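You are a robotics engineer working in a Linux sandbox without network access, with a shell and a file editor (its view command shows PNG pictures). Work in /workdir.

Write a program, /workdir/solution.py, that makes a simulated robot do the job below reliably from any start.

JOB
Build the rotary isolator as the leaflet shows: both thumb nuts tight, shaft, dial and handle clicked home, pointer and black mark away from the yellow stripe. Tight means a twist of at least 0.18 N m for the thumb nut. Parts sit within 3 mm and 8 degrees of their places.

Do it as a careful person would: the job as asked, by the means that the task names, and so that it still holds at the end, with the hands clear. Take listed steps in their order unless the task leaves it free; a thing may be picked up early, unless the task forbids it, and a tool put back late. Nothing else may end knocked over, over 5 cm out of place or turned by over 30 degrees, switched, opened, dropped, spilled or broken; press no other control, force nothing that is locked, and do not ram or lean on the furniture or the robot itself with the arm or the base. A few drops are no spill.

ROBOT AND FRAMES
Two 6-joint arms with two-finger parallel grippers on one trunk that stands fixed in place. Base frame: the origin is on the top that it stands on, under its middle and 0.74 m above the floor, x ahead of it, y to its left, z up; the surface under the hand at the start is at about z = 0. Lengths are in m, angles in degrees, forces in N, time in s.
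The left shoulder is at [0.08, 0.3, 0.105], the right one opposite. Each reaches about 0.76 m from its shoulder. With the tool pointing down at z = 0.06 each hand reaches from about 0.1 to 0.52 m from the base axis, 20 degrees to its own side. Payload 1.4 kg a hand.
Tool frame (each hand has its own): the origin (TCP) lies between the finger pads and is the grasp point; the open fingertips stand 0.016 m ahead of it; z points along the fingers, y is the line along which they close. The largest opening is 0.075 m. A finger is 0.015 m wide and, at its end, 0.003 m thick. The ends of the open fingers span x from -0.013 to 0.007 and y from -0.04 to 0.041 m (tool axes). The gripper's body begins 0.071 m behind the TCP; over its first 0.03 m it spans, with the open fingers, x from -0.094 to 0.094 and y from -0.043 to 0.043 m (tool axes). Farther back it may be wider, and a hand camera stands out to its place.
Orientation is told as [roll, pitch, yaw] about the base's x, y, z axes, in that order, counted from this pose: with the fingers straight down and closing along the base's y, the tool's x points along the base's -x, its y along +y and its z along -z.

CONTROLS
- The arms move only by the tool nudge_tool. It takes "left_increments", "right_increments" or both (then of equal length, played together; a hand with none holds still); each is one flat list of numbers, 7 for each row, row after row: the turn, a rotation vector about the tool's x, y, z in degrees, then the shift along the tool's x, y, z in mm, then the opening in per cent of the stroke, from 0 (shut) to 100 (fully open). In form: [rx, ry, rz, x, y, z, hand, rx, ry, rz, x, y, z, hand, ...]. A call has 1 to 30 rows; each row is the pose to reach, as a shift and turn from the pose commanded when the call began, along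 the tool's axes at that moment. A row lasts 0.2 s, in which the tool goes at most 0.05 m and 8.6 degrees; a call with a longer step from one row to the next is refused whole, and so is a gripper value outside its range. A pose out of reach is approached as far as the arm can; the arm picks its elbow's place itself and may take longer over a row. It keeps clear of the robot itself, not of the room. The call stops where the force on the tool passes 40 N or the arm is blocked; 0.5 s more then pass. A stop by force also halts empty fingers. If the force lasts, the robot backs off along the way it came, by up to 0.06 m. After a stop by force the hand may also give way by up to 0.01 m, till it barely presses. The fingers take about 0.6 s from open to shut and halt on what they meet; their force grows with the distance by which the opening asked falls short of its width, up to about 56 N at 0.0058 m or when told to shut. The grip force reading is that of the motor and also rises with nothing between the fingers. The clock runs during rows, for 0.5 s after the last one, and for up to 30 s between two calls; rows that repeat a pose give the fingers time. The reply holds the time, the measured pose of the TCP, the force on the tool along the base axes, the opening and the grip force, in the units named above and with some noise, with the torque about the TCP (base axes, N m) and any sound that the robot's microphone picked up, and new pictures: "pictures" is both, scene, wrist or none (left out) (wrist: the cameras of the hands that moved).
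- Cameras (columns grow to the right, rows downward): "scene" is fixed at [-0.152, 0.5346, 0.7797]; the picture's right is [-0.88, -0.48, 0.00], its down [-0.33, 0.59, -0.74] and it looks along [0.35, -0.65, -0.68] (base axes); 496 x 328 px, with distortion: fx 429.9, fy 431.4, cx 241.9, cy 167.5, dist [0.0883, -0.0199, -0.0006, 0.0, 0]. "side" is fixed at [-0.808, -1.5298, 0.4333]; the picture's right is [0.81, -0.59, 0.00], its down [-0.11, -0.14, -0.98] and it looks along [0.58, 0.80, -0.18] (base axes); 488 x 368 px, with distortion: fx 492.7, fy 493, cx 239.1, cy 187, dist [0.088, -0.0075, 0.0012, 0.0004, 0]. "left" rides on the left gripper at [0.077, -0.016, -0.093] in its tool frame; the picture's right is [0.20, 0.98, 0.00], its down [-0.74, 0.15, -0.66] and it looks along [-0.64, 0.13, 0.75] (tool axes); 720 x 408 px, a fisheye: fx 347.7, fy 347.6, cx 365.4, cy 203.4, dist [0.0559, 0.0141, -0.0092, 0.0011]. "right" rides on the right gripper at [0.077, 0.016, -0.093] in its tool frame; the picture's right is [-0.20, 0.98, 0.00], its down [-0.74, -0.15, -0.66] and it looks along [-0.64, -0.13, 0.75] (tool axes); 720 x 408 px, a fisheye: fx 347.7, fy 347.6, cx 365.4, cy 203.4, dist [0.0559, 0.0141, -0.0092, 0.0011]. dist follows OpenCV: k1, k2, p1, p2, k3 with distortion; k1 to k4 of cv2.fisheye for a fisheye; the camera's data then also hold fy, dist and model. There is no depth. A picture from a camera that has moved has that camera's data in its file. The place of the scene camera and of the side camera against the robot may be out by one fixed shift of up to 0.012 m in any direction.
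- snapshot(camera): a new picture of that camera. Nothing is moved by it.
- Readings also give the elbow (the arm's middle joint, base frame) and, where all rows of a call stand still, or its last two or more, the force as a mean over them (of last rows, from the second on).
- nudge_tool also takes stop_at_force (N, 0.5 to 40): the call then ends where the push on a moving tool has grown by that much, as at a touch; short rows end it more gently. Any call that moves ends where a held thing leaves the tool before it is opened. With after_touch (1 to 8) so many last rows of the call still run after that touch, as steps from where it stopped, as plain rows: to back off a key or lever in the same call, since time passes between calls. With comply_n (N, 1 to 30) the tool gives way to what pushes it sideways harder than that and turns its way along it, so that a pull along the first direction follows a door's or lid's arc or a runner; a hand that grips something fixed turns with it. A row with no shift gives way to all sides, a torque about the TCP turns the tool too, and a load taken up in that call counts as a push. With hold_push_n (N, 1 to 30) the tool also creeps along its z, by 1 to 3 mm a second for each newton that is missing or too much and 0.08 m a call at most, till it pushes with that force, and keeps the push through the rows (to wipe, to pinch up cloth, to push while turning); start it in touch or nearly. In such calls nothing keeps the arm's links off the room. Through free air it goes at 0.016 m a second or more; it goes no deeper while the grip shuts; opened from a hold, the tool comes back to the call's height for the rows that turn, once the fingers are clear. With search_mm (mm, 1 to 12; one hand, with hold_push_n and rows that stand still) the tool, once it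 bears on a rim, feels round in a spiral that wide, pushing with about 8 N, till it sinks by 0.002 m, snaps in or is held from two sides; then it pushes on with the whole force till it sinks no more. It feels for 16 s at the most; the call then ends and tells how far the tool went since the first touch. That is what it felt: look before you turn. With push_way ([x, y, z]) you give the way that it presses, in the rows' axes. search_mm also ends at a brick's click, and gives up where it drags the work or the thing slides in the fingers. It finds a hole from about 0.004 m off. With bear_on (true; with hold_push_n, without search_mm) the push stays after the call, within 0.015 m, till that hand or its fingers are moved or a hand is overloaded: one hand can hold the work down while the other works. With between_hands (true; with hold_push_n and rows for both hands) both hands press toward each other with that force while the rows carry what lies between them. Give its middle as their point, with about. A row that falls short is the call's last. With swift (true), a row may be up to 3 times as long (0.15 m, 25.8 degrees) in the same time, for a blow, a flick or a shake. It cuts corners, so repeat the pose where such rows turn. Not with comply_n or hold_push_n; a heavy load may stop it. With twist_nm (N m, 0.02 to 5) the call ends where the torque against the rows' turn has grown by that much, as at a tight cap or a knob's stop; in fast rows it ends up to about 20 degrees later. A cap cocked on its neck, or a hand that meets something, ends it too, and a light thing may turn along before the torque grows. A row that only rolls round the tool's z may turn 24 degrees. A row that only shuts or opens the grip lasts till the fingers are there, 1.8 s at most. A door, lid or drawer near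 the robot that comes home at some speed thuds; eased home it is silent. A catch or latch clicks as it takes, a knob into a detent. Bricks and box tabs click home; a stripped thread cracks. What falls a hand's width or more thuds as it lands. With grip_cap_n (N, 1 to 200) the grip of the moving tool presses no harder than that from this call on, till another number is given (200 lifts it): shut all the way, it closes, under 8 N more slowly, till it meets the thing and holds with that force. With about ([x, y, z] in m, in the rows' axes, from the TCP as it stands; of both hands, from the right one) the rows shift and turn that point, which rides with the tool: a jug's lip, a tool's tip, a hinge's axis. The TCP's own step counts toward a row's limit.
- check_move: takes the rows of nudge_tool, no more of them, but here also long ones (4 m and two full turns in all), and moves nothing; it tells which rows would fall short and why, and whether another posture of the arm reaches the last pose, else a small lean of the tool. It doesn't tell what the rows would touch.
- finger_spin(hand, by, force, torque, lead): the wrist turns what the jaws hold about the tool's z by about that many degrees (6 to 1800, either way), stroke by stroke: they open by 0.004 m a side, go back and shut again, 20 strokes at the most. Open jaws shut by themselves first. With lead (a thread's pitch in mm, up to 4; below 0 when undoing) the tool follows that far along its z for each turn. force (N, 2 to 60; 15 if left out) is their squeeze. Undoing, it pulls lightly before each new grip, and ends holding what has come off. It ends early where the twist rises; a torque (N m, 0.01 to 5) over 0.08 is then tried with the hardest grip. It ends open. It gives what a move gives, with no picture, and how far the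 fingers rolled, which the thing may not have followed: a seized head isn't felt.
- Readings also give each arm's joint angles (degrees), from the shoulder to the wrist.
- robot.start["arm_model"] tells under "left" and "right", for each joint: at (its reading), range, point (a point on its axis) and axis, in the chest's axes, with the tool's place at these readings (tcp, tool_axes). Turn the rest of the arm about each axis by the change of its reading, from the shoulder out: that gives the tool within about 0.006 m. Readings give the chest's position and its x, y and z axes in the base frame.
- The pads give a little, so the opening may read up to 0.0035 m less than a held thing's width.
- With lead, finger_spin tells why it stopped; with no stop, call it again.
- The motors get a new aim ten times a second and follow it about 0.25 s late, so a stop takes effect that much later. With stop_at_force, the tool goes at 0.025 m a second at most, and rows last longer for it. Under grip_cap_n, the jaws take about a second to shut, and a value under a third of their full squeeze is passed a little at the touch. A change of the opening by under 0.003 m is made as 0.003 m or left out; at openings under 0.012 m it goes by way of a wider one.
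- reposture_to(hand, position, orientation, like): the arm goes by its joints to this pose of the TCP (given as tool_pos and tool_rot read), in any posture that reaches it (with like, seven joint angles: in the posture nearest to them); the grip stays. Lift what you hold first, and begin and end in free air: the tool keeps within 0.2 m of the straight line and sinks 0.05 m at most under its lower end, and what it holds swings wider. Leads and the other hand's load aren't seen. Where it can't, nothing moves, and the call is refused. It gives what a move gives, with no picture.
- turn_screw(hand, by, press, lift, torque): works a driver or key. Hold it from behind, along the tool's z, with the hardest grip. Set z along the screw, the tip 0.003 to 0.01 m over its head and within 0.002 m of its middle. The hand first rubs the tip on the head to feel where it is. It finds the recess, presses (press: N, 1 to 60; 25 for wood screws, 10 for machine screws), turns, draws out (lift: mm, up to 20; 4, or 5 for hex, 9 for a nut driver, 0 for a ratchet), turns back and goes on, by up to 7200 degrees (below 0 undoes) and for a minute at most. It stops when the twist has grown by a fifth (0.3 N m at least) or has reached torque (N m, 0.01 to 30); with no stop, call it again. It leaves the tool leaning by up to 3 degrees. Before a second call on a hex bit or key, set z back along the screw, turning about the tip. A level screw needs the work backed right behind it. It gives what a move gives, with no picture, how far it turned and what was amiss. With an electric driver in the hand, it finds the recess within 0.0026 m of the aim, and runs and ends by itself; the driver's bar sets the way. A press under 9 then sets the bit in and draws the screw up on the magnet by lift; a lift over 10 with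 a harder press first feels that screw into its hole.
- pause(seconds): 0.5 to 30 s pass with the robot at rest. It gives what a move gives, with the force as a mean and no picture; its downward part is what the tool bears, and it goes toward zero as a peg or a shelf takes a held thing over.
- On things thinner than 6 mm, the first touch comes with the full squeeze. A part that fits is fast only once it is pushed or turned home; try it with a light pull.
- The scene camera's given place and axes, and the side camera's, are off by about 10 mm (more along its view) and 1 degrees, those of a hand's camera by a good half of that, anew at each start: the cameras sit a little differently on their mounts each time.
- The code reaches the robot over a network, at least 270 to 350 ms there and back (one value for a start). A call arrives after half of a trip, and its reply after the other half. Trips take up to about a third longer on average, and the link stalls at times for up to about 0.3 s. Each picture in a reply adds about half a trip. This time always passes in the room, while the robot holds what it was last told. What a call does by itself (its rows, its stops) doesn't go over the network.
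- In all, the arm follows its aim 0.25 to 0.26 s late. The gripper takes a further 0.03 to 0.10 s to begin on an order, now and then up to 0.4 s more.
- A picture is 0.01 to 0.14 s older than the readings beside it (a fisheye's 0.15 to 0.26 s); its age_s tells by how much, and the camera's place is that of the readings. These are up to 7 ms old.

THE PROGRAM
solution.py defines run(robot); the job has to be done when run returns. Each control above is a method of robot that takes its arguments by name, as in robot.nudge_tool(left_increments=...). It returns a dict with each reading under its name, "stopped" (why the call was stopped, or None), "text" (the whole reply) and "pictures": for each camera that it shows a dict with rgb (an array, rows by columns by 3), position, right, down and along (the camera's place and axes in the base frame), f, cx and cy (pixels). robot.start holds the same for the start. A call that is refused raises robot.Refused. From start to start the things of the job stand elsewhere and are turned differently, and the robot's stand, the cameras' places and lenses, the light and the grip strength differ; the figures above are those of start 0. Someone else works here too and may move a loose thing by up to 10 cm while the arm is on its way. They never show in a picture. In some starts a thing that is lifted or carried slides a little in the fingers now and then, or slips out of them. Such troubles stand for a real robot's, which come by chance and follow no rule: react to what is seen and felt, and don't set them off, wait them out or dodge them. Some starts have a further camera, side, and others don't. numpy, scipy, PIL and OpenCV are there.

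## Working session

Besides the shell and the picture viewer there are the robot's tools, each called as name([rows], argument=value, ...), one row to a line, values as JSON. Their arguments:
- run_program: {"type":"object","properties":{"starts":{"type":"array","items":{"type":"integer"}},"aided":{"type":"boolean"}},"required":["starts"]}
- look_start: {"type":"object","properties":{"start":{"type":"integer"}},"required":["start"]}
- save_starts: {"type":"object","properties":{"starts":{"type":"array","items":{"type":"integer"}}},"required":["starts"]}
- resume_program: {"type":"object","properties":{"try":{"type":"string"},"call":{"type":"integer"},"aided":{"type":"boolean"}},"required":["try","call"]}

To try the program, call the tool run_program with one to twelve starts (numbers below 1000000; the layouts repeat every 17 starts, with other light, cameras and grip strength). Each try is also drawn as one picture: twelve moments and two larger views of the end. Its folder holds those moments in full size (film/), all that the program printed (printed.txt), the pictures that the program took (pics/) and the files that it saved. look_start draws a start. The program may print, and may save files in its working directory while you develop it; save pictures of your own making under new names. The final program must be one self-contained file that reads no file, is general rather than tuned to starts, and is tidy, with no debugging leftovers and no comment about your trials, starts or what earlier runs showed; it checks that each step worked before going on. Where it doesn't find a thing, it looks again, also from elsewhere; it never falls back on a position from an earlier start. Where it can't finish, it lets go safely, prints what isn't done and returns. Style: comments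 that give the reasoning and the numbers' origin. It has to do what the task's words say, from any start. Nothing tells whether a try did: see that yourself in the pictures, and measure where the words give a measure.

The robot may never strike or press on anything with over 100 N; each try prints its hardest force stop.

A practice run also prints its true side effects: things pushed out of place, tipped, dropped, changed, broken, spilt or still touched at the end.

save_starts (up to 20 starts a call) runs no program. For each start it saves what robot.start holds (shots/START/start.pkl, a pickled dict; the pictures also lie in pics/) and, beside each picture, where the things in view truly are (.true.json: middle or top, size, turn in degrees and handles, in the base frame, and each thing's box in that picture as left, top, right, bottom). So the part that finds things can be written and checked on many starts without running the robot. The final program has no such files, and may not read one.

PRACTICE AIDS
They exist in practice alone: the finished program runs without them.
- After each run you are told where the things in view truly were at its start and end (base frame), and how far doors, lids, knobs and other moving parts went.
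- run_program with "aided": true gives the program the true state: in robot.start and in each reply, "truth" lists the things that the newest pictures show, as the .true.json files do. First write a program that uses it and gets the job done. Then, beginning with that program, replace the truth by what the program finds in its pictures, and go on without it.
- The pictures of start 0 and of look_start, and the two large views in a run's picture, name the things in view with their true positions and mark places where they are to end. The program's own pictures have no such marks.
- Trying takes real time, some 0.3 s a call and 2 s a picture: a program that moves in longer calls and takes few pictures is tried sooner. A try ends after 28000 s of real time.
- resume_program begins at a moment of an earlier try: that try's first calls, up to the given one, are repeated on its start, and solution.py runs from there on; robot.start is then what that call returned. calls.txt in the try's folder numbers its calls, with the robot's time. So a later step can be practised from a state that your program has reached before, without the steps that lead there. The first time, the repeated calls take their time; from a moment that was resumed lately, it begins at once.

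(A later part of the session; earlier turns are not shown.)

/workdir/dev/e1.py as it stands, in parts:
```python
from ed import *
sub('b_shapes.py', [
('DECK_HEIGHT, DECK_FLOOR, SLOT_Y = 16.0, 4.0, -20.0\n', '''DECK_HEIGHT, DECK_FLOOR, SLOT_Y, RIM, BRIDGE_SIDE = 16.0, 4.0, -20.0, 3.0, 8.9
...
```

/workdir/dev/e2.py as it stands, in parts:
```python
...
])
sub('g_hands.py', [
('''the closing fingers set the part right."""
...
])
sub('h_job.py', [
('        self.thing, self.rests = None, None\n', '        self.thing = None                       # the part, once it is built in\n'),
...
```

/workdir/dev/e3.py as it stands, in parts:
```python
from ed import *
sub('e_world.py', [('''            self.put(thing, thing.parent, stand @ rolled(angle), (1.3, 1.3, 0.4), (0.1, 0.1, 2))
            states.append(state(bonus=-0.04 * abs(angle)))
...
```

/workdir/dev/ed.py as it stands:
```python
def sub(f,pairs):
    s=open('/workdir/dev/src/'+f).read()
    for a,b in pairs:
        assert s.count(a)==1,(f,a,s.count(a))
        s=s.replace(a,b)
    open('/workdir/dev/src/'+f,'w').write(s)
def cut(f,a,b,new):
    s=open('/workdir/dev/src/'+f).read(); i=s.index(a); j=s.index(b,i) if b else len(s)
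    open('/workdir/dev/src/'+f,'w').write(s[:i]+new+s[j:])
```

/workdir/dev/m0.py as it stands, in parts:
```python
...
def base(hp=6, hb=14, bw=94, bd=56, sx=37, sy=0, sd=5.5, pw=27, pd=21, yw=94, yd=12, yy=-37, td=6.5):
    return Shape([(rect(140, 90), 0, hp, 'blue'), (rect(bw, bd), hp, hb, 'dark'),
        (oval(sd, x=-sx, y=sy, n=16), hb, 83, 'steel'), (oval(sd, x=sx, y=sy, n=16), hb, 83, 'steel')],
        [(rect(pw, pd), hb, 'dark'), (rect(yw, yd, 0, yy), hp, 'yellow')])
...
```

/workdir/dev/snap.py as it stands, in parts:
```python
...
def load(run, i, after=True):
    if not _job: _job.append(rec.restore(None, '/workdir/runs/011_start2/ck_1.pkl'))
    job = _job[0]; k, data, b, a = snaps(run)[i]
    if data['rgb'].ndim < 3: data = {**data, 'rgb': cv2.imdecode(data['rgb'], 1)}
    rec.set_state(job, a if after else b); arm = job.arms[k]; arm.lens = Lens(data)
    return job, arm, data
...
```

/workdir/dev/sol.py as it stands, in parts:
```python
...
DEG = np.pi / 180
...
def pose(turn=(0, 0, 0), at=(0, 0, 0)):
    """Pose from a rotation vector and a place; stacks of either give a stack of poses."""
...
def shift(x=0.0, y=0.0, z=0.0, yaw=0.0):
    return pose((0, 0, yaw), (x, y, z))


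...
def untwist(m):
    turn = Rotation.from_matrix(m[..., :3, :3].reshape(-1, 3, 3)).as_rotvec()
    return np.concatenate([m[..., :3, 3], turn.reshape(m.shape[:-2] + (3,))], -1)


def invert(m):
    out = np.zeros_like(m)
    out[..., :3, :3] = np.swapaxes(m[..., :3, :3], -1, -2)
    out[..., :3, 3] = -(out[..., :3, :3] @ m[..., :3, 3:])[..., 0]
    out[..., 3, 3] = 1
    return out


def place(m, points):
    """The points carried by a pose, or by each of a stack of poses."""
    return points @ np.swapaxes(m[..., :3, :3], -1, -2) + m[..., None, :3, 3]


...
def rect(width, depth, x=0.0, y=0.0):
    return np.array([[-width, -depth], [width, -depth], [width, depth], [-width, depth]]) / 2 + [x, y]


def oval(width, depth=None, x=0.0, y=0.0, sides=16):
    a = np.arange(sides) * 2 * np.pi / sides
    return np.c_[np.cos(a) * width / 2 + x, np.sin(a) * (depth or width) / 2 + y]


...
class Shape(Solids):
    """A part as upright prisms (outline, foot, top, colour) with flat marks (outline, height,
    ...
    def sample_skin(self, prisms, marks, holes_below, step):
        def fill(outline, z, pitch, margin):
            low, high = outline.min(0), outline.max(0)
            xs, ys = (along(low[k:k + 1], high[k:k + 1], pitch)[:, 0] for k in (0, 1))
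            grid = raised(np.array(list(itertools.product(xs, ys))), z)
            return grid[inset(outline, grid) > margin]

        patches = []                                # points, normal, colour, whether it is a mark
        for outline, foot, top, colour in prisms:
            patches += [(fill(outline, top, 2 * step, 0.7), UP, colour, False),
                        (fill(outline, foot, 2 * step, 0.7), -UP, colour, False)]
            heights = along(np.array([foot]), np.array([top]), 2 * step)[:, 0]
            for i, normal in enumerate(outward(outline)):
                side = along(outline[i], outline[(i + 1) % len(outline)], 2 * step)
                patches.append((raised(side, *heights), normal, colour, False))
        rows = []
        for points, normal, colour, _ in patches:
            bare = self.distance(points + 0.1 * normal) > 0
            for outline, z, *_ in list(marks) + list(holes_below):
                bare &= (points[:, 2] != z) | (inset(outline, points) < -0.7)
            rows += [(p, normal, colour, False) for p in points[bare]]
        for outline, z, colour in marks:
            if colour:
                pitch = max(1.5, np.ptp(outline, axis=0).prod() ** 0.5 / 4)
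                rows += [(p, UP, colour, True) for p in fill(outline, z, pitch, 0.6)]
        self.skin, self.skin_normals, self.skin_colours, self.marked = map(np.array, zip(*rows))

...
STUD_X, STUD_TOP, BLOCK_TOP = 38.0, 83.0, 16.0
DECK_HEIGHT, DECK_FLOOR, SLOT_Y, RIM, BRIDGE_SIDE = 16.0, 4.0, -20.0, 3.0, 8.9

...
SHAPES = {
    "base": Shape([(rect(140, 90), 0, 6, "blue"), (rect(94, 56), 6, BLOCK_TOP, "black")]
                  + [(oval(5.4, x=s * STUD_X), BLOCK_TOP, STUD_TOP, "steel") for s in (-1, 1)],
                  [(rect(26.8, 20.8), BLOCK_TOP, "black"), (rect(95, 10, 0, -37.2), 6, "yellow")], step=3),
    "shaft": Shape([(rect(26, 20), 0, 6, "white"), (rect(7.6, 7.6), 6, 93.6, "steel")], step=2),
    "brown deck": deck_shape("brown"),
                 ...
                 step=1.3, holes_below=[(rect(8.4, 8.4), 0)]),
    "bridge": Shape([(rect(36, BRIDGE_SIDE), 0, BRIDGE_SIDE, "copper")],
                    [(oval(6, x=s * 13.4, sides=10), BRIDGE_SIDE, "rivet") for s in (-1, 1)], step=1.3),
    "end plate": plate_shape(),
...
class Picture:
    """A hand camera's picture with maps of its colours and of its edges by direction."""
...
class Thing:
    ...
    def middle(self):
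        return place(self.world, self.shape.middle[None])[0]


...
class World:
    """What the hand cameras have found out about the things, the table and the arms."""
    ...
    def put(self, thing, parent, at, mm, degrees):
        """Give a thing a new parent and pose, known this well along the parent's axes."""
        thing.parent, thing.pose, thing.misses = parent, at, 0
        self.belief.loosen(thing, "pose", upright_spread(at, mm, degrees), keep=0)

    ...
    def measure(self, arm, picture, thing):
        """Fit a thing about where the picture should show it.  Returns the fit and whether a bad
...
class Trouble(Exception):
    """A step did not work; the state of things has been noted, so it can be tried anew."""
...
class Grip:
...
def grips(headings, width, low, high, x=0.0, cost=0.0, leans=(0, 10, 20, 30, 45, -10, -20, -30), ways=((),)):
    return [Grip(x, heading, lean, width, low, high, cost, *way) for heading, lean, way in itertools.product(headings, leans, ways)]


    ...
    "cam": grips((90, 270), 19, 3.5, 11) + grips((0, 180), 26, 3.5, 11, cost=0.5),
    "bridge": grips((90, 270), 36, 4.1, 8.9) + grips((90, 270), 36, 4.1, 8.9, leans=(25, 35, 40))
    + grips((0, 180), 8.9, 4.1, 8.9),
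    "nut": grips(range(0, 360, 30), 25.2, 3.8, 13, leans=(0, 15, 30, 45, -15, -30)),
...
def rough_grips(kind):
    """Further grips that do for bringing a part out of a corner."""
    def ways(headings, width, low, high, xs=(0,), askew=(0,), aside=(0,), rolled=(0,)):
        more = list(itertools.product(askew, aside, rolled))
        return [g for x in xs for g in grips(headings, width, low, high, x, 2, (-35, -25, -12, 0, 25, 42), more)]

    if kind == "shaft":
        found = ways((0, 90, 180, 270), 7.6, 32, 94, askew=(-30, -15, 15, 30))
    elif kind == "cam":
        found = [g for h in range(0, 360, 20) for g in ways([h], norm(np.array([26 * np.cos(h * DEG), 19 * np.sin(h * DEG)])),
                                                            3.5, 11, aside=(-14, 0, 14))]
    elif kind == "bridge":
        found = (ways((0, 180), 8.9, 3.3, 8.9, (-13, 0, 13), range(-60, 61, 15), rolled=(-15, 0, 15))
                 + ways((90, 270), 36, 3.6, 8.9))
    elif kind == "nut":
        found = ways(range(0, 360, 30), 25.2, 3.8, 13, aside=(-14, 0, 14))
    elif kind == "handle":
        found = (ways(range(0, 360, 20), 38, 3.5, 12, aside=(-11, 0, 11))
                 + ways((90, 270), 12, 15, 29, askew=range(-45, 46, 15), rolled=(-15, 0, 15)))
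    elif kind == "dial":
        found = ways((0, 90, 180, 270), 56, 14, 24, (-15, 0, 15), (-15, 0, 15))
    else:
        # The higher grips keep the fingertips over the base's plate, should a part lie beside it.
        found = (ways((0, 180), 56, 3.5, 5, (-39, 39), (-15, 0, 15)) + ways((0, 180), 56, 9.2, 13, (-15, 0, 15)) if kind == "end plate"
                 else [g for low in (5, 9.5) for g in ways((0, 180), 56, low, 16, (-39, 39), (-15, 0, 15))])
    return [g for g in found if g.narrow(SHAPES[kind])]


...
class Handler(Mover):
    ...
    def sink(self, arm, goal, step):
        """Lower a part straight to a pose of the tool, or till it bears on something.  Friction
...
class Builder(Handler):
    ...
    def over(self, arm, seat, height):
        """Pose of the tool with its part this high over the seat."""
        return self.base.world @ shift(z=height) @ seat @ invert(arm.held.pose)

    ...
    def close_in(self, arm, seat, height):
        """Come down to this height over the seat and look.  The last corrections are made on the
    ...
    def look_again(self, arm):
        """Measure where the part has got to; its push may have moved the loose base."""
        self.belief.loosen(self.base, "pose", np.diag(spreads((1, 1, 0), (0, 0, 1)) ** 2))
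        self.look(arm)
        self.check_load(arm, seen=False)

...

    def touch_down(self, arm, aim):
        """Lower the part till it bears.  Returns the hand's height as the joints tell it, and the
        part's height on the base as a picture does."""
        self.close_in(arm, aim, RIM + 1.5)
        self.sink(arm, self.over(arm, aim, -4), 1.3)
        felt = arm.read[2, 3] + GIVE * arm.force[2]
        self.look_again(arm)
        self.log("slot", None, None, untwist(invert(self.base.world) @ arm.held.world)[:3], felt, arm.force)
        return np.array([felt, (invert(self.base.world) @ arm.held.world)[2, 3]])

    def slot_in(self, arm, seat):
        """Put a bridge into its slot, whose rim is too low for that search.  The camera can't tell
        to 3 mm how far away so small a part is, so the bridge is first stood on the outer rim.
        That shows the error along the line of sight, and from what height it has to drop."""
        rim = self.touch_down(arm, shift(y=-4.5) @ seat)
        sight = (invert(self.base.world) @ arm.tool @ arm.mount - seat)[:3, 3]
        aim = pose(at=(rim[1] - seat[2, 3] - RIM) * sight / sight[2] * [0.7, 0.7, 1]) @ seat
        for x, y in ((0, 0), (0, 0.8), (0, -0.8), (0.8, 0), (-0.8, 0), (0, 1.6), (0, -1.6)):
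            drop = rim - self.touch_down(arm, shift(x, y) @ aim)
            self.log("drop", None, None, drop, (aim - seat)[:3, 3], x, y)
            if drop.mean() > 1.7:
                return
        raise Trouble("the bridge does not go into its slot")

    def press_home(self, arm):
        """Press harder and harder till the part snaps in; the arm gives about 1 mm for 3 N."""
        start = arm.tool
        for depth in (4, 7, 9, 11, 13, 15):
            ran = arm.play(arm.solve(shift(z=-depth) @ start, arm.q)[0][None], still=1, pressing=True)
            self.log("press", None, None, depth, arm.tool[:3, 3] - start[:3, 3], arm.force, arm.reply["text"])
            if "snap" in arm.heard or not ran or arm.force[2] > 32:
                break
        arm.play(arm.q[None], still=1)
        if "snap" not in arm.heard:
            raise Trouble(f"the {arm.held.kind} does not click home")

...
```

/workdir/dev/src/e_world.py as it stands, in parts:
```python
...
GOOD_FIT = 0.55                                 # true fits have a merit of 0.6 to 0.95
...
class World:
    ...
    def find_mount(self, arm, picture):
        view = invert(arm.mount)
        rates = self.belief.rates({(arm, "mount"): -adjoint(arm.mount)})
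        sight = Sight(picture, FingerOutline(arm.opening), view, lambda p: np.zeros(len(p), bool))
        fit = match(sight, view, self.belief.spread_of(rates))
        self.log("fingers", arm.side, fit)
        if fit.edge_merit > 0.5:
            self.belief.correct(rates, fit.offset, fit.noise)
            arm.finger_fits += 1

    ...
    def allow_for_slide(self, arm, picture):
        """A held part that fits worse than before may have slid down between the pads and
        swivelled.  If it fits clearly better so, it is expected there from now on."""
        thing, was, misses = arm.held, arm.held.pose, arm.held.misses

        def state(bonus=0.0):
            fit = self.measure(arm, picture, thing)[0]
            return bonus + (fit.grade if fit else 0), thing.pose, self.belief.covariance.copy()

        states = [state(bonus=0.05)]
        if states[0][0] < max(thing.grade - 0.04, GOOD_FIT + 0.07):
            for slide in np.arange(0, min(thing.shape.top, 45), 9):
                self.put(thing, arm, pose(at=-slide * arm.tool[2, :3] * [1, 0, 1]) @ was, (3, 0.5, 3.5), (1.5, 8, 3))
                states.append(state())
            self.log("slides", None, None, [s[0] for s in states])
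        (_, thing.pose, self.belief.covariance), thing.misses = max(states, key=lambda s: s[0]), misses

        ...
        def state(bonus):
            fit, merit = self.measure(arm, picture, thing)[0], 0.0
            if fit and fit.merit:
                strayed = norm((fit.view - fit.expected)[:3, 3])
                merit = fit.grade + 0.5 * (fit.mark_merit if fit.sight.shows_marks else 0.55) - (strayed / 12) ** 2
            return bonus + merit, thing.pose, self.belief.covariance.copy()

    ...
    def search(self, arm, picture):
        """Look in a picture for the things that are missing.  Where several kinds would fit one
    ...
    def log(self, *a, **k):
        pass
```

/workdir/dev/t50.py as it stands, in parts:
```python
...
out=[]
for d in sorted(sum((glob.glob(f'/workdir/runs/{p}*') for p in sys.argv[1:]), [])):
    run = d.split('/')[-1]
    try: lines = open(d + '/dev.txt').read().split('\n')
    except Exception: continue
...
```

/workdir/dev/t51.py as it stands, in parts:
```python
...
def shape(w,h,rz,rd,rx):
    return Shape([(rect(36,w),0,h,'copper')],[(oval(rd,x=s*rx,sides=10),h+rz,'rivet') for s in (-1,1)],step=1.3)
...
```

View /workdir/v/a.png

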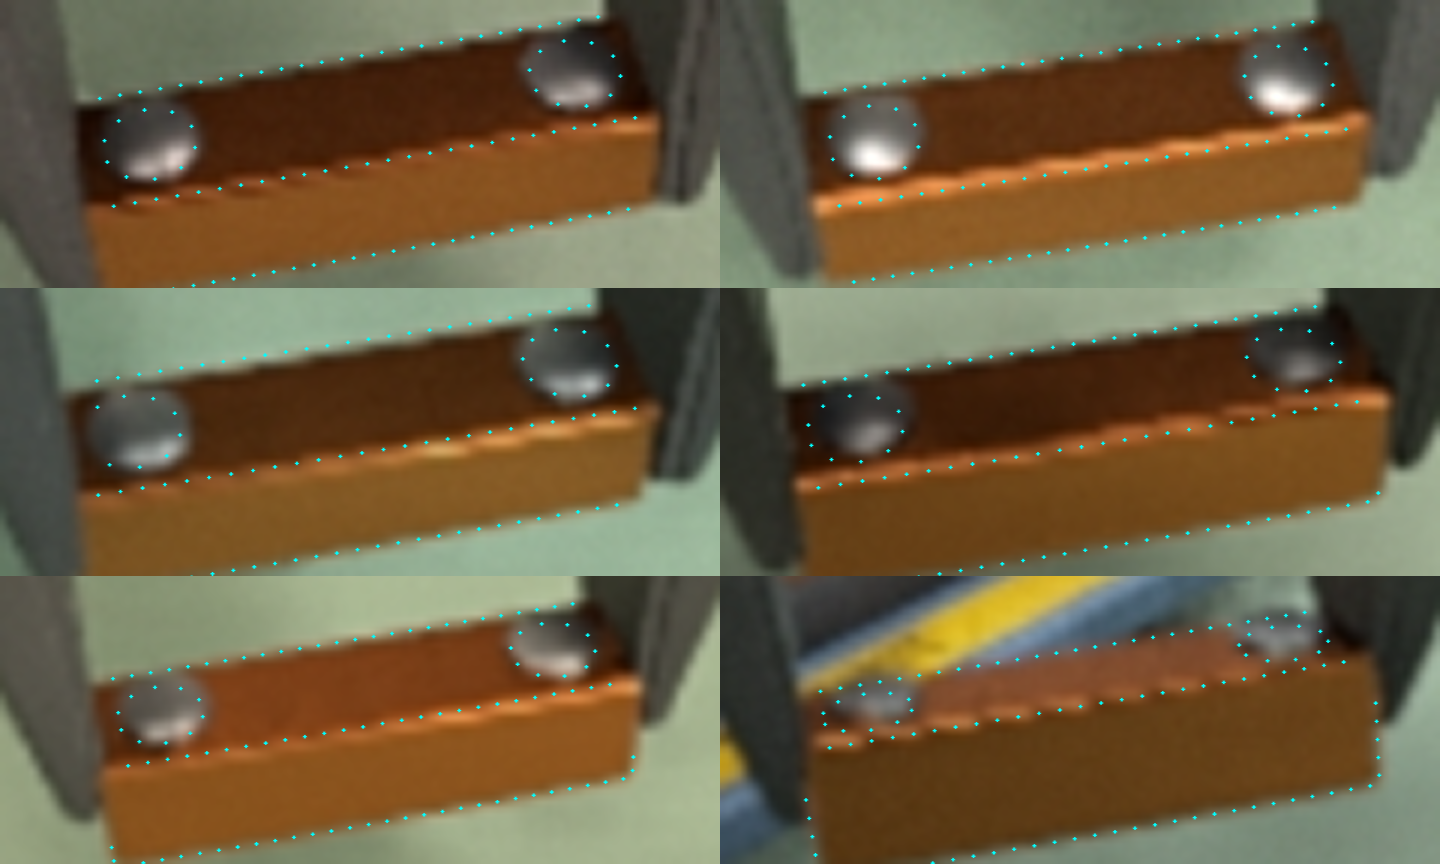

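```bash
cd /workdir/dev; export OMP_NUM_THREADS=1; python t51.py "[(8.2,8.4,8.6),(8.6,8.8,9.0),(0.5,0.9),(6,),(13.4,)]"
```

```text
(8.2, 8.6, 0.5, 6, 13.4) x1.5 z-2.4±1.0 r5.9±0.8 e0.82 | x2.6 z-3.9±1.2 r3.0±2.0 e0.77 | x1.4 z-2.5±1.4 r-2.7±2.0 e0.68
(8.2, 8.6, 0.9, 6, 13.4) x1.7 z-2.7±0.9 r5.2±2.2 e0.80 | x2.8 z-4.2±0.8 r2.9±2.1 e0.77 | x1.3 z-2.3±1.3 r-2.7±3.2 e0.71
(8.2, 8.8, 0.5, 6, 13.4) x1.1 z-1.7±0.9 r4.7±2.1 e0.83 | x1.7 z-2.5±1.0 r2.4±2.1 e0.79 | x1.4 z-2.2±1.5 r-2.0±2.7 e0.73
(8.2, 8.8, 0.9, 6, 13.4) x1.2 z-1.9±1.3 r4.0±3.1 e0.81 | x2.2 z-3.1±1.0 r1.6±2.9 e0.79 | x0.9 z-1.5±1.4 r-3.5±2.9 e0.76
(8.2, 9.0, 0.5, 6, 13.4) x0.3 z-0.4±1.0 r4.7±0.9 e0.83 | x1.0 z-1.3±1.0 r2.4±1.3 e0.81 | x0.7 z-1.0±1.3 r-1.8±1.9 e0.75
(8.2, 9.0, 0.9, 6, 13.4) x0.4 z-0.6±1.0 r4.0±2.2 e0.81 | x1.2 z-1.6±0.9 r0.3±3.2 e0.80 | x0.5 z-0.8±1.2 r-2.5±2.8 e0.79
(8.4, 8.6, 0.5, 6, 13.4) x0.7 z-1.2±1.0 r6.4±1.0 e0.82 | x1.8 z-2.8±1.0 r2.0±2.6 e0.78 | x1.3 z-2.4±1.4 r-1.7±2.5 e0.69
(8.4, 8.6, 0.9, 6, 13.4) x1.0 z-1.7±1.4 r3.9±3.7 e0.80 | x1.8 z-2.8±1.1 r1.3±2.9 e0.79 | x0.2 z-0.1±4.7 r1.9±8.6 e0.74
(8.4, 8.8, 0.5, 6, 13.4) x0.3 z-0.6±1.1 r4.4±3.2 e0.83 | x1.1 z-1.6±1.0 r3.0±2.0 e0.80 | x1.0 z-1.6±1.4 r-2.3±3.0 e0.74
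(8.4, 8.8, 0.9, 6, 13.4) x0.4 z-0.8±1.3 r3.8±3.8 e0.82 | x1.3 z-2.0±0.9 r1.5±3.4 e0.80 | x0.8 z-1.3±1.3 r-2.4±2.8 e0.76
(8.4, 9.0, 0.5, 6, 13.4) x-0.5 z0.6±0.8 r4.6±2.1 e0.84 | x0.4 z-0.5±1.1 r2.4±2.6 e0.82 | x0.3 z-0.5±1.0 r-1.3±1.9 e0.75
(8.4, 9.0, 0.9, 6, 13.4) x-0.1 z0.1±1.7 r2.7±3.6 e0.82 | x0.4 z-0.5±0.9 r1.5±2.6 e0.81 | x0.3 z-0.5±1.1 r-2.1±2.7 e0.79
(8.6, 8.6, 0.5, 6, 13.4) x-0.2 z-0.1±0.9 r7.0±1.1 e0.83 | x1.1 z-1.8±1.0 r2.6±2.7 e0.80 | x1.6 z-2.7±1.8 r-1.3±2.9 e0.73
(8.6, 8.6, 0.9, 6, 13.4) x0.3 z-0.7±1.3 r3.1±4.1 e0.81 | x1.1 z-1.8±0.9 r1.7±3.0 e0.80 | x0.2 z-0.3±3.3 r0.6±6.7 e0.74
(8.6, 8.8, 0.5, 6, 13.4) x-0.7 z0.7±0.8 r5.7±2.3 e0.83 | x0.4 z-0.7±1.1 r2.8±2.3 e0.82 | x0.8 z-1.4±1.3 r-1.3±2.7 e0.74
(8.6, 8.8, 0.9, 6, 13.4) x-0.3 z0.3±1.4 r3.1±4.0 e0.82 | x0.4 z-0.7±0.9 r1.3±3.3 e0.81 | x0.1 z-0.3±1.0 r-1.6±5.0 e0.77
(8.6, 9.0, 0.5, 6, 13.4) x-1.2 z1.6±0.8 r5.1±2.2 e0.84 | x-0.3 z0.5±0.8 r3.0±2.0 e0.83 | x0.2 z-0.3±1.1 r-0.8±1.8 e0.76
(8.6, 9.0, 0.9, 6, 13.4) x-0.6 z0.8±1.4 r1.4±3.9 e0.82 | x-0.3 z0.4±0.9 r2.2±3.0 e0.82 | x-0.1 z0.2±0.7 r-1.1±3.6 e0.79
```

```bash
cd /workdir/dev; export OMP_NUM_THREADS=1; cat > e4.py <<'EOF'
from ed import *
sub('b_shapes.py', [
('16.0, 4.0, -20.0, 3.0, 8.9', '16.0, 4.0, -20.0, 3.0, 9.0'),
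('''    "bridge": Shape([(rect(36, BRIDGE_SIDE), 0, BRIDGE_SIDE, "copper")],
                    [(oval(6, x=s * 13.4, sides=10), BRIDGE_SIDE, "rivet")''', '''    # A bridge's rounded edges make it look half a millimetre narrower than it is.
    "bridge": Shape([(rect(36, BRIDGE_SIDE - 0.5), 0, BRIDGE_SIDE, "copper")],
                    [(oval(6, x=s * 13.4, sides=10), BRIDGE_SIDE + 0.9, "rivet")'''),
('(points[:, 2] != z) |', '(np.abs(points[:, 2] - z) > 1) |'),
])
EOF
python e4.py; bash build.sh; cat > t53.py <<'EOF'
import snap, glob, re, sys, pickle
from sol import *
import sol
LOG=[]
sol.World.log = lambda self,*a,**k: LOG.append(a)
out={}
for d in sorted(sum((glob.glob(f'/workdir/runs/{p}*') for p in sys.argv[2:]), [])):
    run = d.split('/')[-1]
    try: lines = open(d + '/dev.txt').read().split('\n')
    except Exception: continue
    key=None; shut=False; n=0
    for l in lines:
        if l.startswith('fetch ') and '((' in l: key = eval(l.split('((')[1].split(')')[0])
        elif l.startswith(('fetch','move')): key=None
        if l.startswith('shut') and key: shut=True
        if l.startswith('PIC') and shut:
            pic=int(l.split()[1]); shut=False
            job, arm, data = snap.load(run, pic, after=False)
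            if arm.held is None or sys.argv[1] not in arm.held.kind: continue
            t=arm.held; t.shape=SHAPES[t.kind]; prior=t.pose.copy(); t.grade=1.0; P=Picture(data)
            g0=job.measure(arm,P,t)[0]
            job.put(t, arm, prior, (3, 0.5, 3.5), (1.5, 8, 3)); g1=job.measure(arm,P,t)[0]
            if g0 is None or g1 is None or not g1.merit: continue
            T=arm.mount@g1.view; m=t.shape.middle[None]; c=place(T,m)[0]-place(prior,m)[0]; r=untwist(T@invert(prior))[3:]/DEG
            out.setdefault((t.kind,key[2]),[]).append((g0.grade,g1.grade-g0.grade,c[0],c[2],r[1],r[2]))
for k,v in sorted(out.items()):
    v=np.array(v)
    if len(v)>=3: print(k,len(v),'wins',(v[:,1]>0.05).sum(),(v[:,1]>0.1).sum(),'median',np.median(v,0).round(2),'sd',v.std(0)[2:].round(1))
EOF
python t53.py "" 037 039
```

```text
('black deck', 0) 11 wins 0 0 median [ 0.69  0.    1.18 -1.54  1.08 -0.21] sd [0.8 1.1 1.2 0.7]
('black deck', 10) 8 wins 0 0 median [ 0.68 -0.   -0.2  -1.11  0.08  0.26] sd [0.6 0.8 0.4 0.3]
('black deck', 30) 4 wins 0 0 median [ 0.67 -0.   -0.34 -0.69 -0.1   0.03] sd [0.5 0.8 0.2 0.4]
('bridge', 0) 25 wins 7 1 median [ 0.84  0.03 -0.62  1.12  4.62 -0.21] sd [1.2 1.3 3.6 0.4]
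('bridge', 10) 15 wins 1 0 median [ 0.86  0.02 -0.45  0.09  4.52 -0.32] sd [0.7 0.7 4.3 0.4]
('bridge', 20) 3 wins 0 0 median [ 0.85  0.01  0.39 -0.06 -2.34 -0.28] sd [0.5 0.4 1.5 0.1]
('bridge', 30) 22 wins 1 0 median [ 0.83  0.01 -0.17 -0.18 -2.45 -0.11] sd [1.  1.  2.7 0.5]
('brown deck', 0) 16 wins 0 0 median [ 0.69 -0.    0.76 -0.21  0.15  0.17] sd [0.5 0.9 0.9 0.6]
('brown deck', 10) 5 wins 0 0 median [ 0.67  0.   -0.3  -0.28  0.11 -0.48] sd [0.5 0.5 0.5 0.2]
('cam', 0) 46 wins 0 0 median [ 0.77  0.    1.03 -1.37  0.3   0.11] sd [0.7 0.6 0.4 0.3]
('cam', 10) 15 wins 0 0 median [ 0.79  0.    0.89 -1.78  0.45  0.17] sd [0.9 0.7 0.5 0.3]
('dial', 0) 15 wins 0 0 median [ 0.82  0.    0.34 -0.41  0.32  0.07] sd [0.7 0.5 0.3 0.2]
('end plate', 0) 13 wins 0 0 median [ 0.76 -0.    0.27 -0.52 -0.12  0.13] sd [0.6 0.6 0.2 0.3]
('end plate', 30) 3 wins 0 0 median [ 0.66 -0.    0.06 -0.29 -0.24  0.06] sd [0.7 0.1 0.1 0.1]
('grey deck', 0) 15 wins 1 0 median [ 0.7   0.    0.64 -0.87  0.2   0.05] sd [1.  1.  0.7 0.4]
('grey deck', 10) 4 wins 0 0 median [ 0.67  0.    0.12  0.3  -0.31  0.24] sd [0.4 0.8 0.5 0.4]
('handle', 0) 13 wins 0 0 median [ 0.69  0.    0.03 -0.06  1.37 -0.24] sd [0.6 0.4 0.7 0.5]
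('handle', 10) 3 wins 0 0 median [ 0.62  0.    0.31 -0.41  1.24  0.59] sd [0.1 0.4 0.4 0.5]
('nut', 0) 34 wins 0 0 median [ 0.72  0.    0.32 -0.34  0.2  -1.  ] sd [0.7 0.6 0.4 2.5]
('shaft', 0) 17 wins 2 0 median [ 0.77  0.01 -1.75  1.54  1.52  0.02] sd [2.5 1.2 2.6 0.7]
('shaft', 10) 6 wins 0 0 median [ 0.8   0.01 -3.    2.36  2.43 -0.03] sd [2.1 0.9 1.5 0.3]
```

```bash
cd /workdir/dev; cat > e5.py <<'EOF'
from ed import *
sub('e_world.py', [
('''        states = [state(bonus=0.05)]
        if states[0][0] < max(thing.grade - 0.04, GOOD_FIT + 0.07):''', '''        # A bridge has so few edges that some wrong pose nearly always fits them a little better.
        states = [state(bonus=0.1 if thing.kind == "bridge" else 0.05)]
        if states[0][0] < max(thing.grade - 0.04, GOOD_FIT + 0.07):'''),
])
sub('g_hands.py', [
('''grips((90, 270), 36, 4.1, 8.9) + grips((90, 270), 36, 4.1, 8.9, leans=(25, 35, 40))
    + grips((0, 180), 8.9, 4.1, 8.9),''', '''grips((90, 270), 36, 4.1, 9) + grips((90, 270), 36, 4.1, 9, leans=(25, 35, 40)) + grips((0, 180), 9, 4.1, 9),'''),
('ways((0, 180), 8.9, 3.3, 8.9,', 'ways((0, 180), 9, 3.3, 9,'), ('36, 3.6, 8.9))', '36, 3.6, 9))'),
])
cut('h_job.py', '    def touch_down(', '    def press_home(', '''    def touch_down(self, arm, aim):
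        """Lower a bridge at this aim till it bears; returns how high on the base it then seems."""
        self.close_in(arm, aim, RIM + 1.5)
        self.sink(arm, self.over(arm, aim, -4), 1.3)
        self.look_again(arm)
        self.log("slot", None, None, untwist(invert(self.base.world) @ arm.held.world)[:3], arm.read[2, 3], arm.force)
        return (invert(self.base.world) @ arm.held.world)[2, 3]

    def slot_in(self, arm, seat):
        """Put a bridge into its slot, whose rim is too low for that search.  The camera can't tell
        to 3 mm how far away so small a part is, so the bridge is first stood on the outer rim.
        That shows the error along the line of sight, and from what height the bridge has to drop;
        it may drop only part of the way, as the fingertips come to stand on the rim."""
        rim = self.touch_down(arm, shift(y=-4.5) @ seat)
        sight = (invert(self.base.world) @ arm.tool @ arm.mount - seat)[:3, 3]
        aim = pose(at=(rim - seat[2, 3] - RIM) * sight / sight[2] * [0.7, 0.7, 1]) @ seat
        self.log("aim", None, None, (aim - seat)[:3, 3])
        for x, y in ((0, 0), (0, 0.9), (0, -0.9), (0.8, 0), (-0.8, 0), (0, 1.8), (0, -1.8)):
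            if self.touch_down(arm, shift(x, y) @ aim) < rim - 1.2:
                return
        raise Trouble("the bridge does not go into its slot")

''')
EOF
python e5.py; bash build.sh; python t47.py 039_start59 039_start6 037_start5[15] | cut -c1-150; echo '{}' > cfg.json
cat > mkfinal.py <<'EOF'
"""strip the log calls from sol.py and write /workdir/solution.py (or the path given)"""
import re, sys, ast
src = open('/workdir/dev/sol.py').read()
src = re.sub(r'\n\n    def log\(self, \*a, \*\*k\):\n        pass\n', '\n', src)
src = ''.join(l for l in src.splitlines(True) if not l.lstrip().startswith('self.log('))
ast.parse(src); assert '.log(' not in src.replace('np.log(', '')
open(sys.argv[1] if len(sys.argv) > 1 else '/workdir/solution.py', 'w').write(src); print(len(src.splitlines()), 'lines')
EOF
python mkfinal.py /tmp/final.py; python -m pyflakes /tmp/final.py 2>&1 | head; cat /workdir/solution.py
```

```text
37 51 1.34 | 1.42 | 0.76/1.08 ROLL -30 [0.76 0.95 0.81 0.69 0.76 0.73 0.77 0.69 0.71 1.08 0.98 1.07 0.98 0.9 ]
37 55 1.33 | 1.36 | 0.90/1.08 ROLL -60 [0.9  0.94 0.81 0.78 0.67 0.77 0.65 0.69 0.68 0.92 0.96 1.08 0.96 0.94]
39 59 1.39 | 0.85/1.09 ROLL -60 [0.85 0.77 0.72 0.64 0.61 0.78 0.8  0.64 0.83 0.92 0.9  1.09 0.94 1.01] | 1.36
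39 60 1.34 | 1.36 | 0.70/1.10 ROLL -60 [0.7  0.99 0.8  0.78 0.68 0.75 0.72 0.68 0.88 1.   0.93 1.1  0.95 0.94]
39 61 1.29 | 1.34 | 0.88/1.12 ROLL -60 [0.88 0.91 0.78 0.74 0.61 0.76 0.7  0.68 0.86 0.71 0.94 1.12 1.02 0.94]
39 62 1.48 | 1.40 | 1.38
39 64 1.39 | 1.39 | 1.38
39 69 1.37 | 1.35 | 0.70/1.10 ROLL -60 [0.7  0.89 0.78 0.69 0.72 0.8  0.72 0.6  0.72 1.   0.93 1.1  1.09 0.82]
python3.13: No module named pyflakes
import sys; sys.path.insert(0,'/workdir/dev')
from drive import run
Traceback (most recent call last):
  File "/workdir/dev/mkfinal.py", line 6, in <module>
    ast.parse(src); assert '.log(' not in src.replace('np.log(', '')
    ~~~~~~~~~^^^^^
    return compile(source, filename, mode, flags,
                   _feature_version=feature_version, optimize=optimize)
  File "<unknown>", line 2290
    self.base.pose[:2, 3], yaw_of(self.base.pose) / DEG)
IndentationError: unexpected indent
```

```bash
cd /workdir/dev; cat > mkfinal.py <<'EOF'
"""strip the log calls from sol.py and write /workdir/solution.py (or the path given)"""
import re, sys, ast
src = open('/workdir/dev/sol.py').read()
src = re.sub(r'\n\n    def log\(self, \*a, \*\*k\):\n        pass\n', '\n', src)
drop = set()
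for n in ast.walk(ast.parse(src)):
    if isinstance(n, ast.Expr) and isinstance(n.value, ast.Call) and ast.unparse(n.value.func) == 'self.log':
        drop |= set(range(n.lineno, n.end_lineno + 1))
src = ''.join(l for i, l in enumerate(src.splitlines(True), 1) if i not in drop)
ast.parse(src); assert '.log(' not in src.replace('np.log(', '')
open(sys.argv[1] if len(sys.argv) > 1 else '/workdir/solution.py', 'w').write(src); print(len(src.splitlines()), 'lines')
EOF
python mkfinal.py /tmp/final.py; cat cfg.json
```

```text
2381 lines
{}
```

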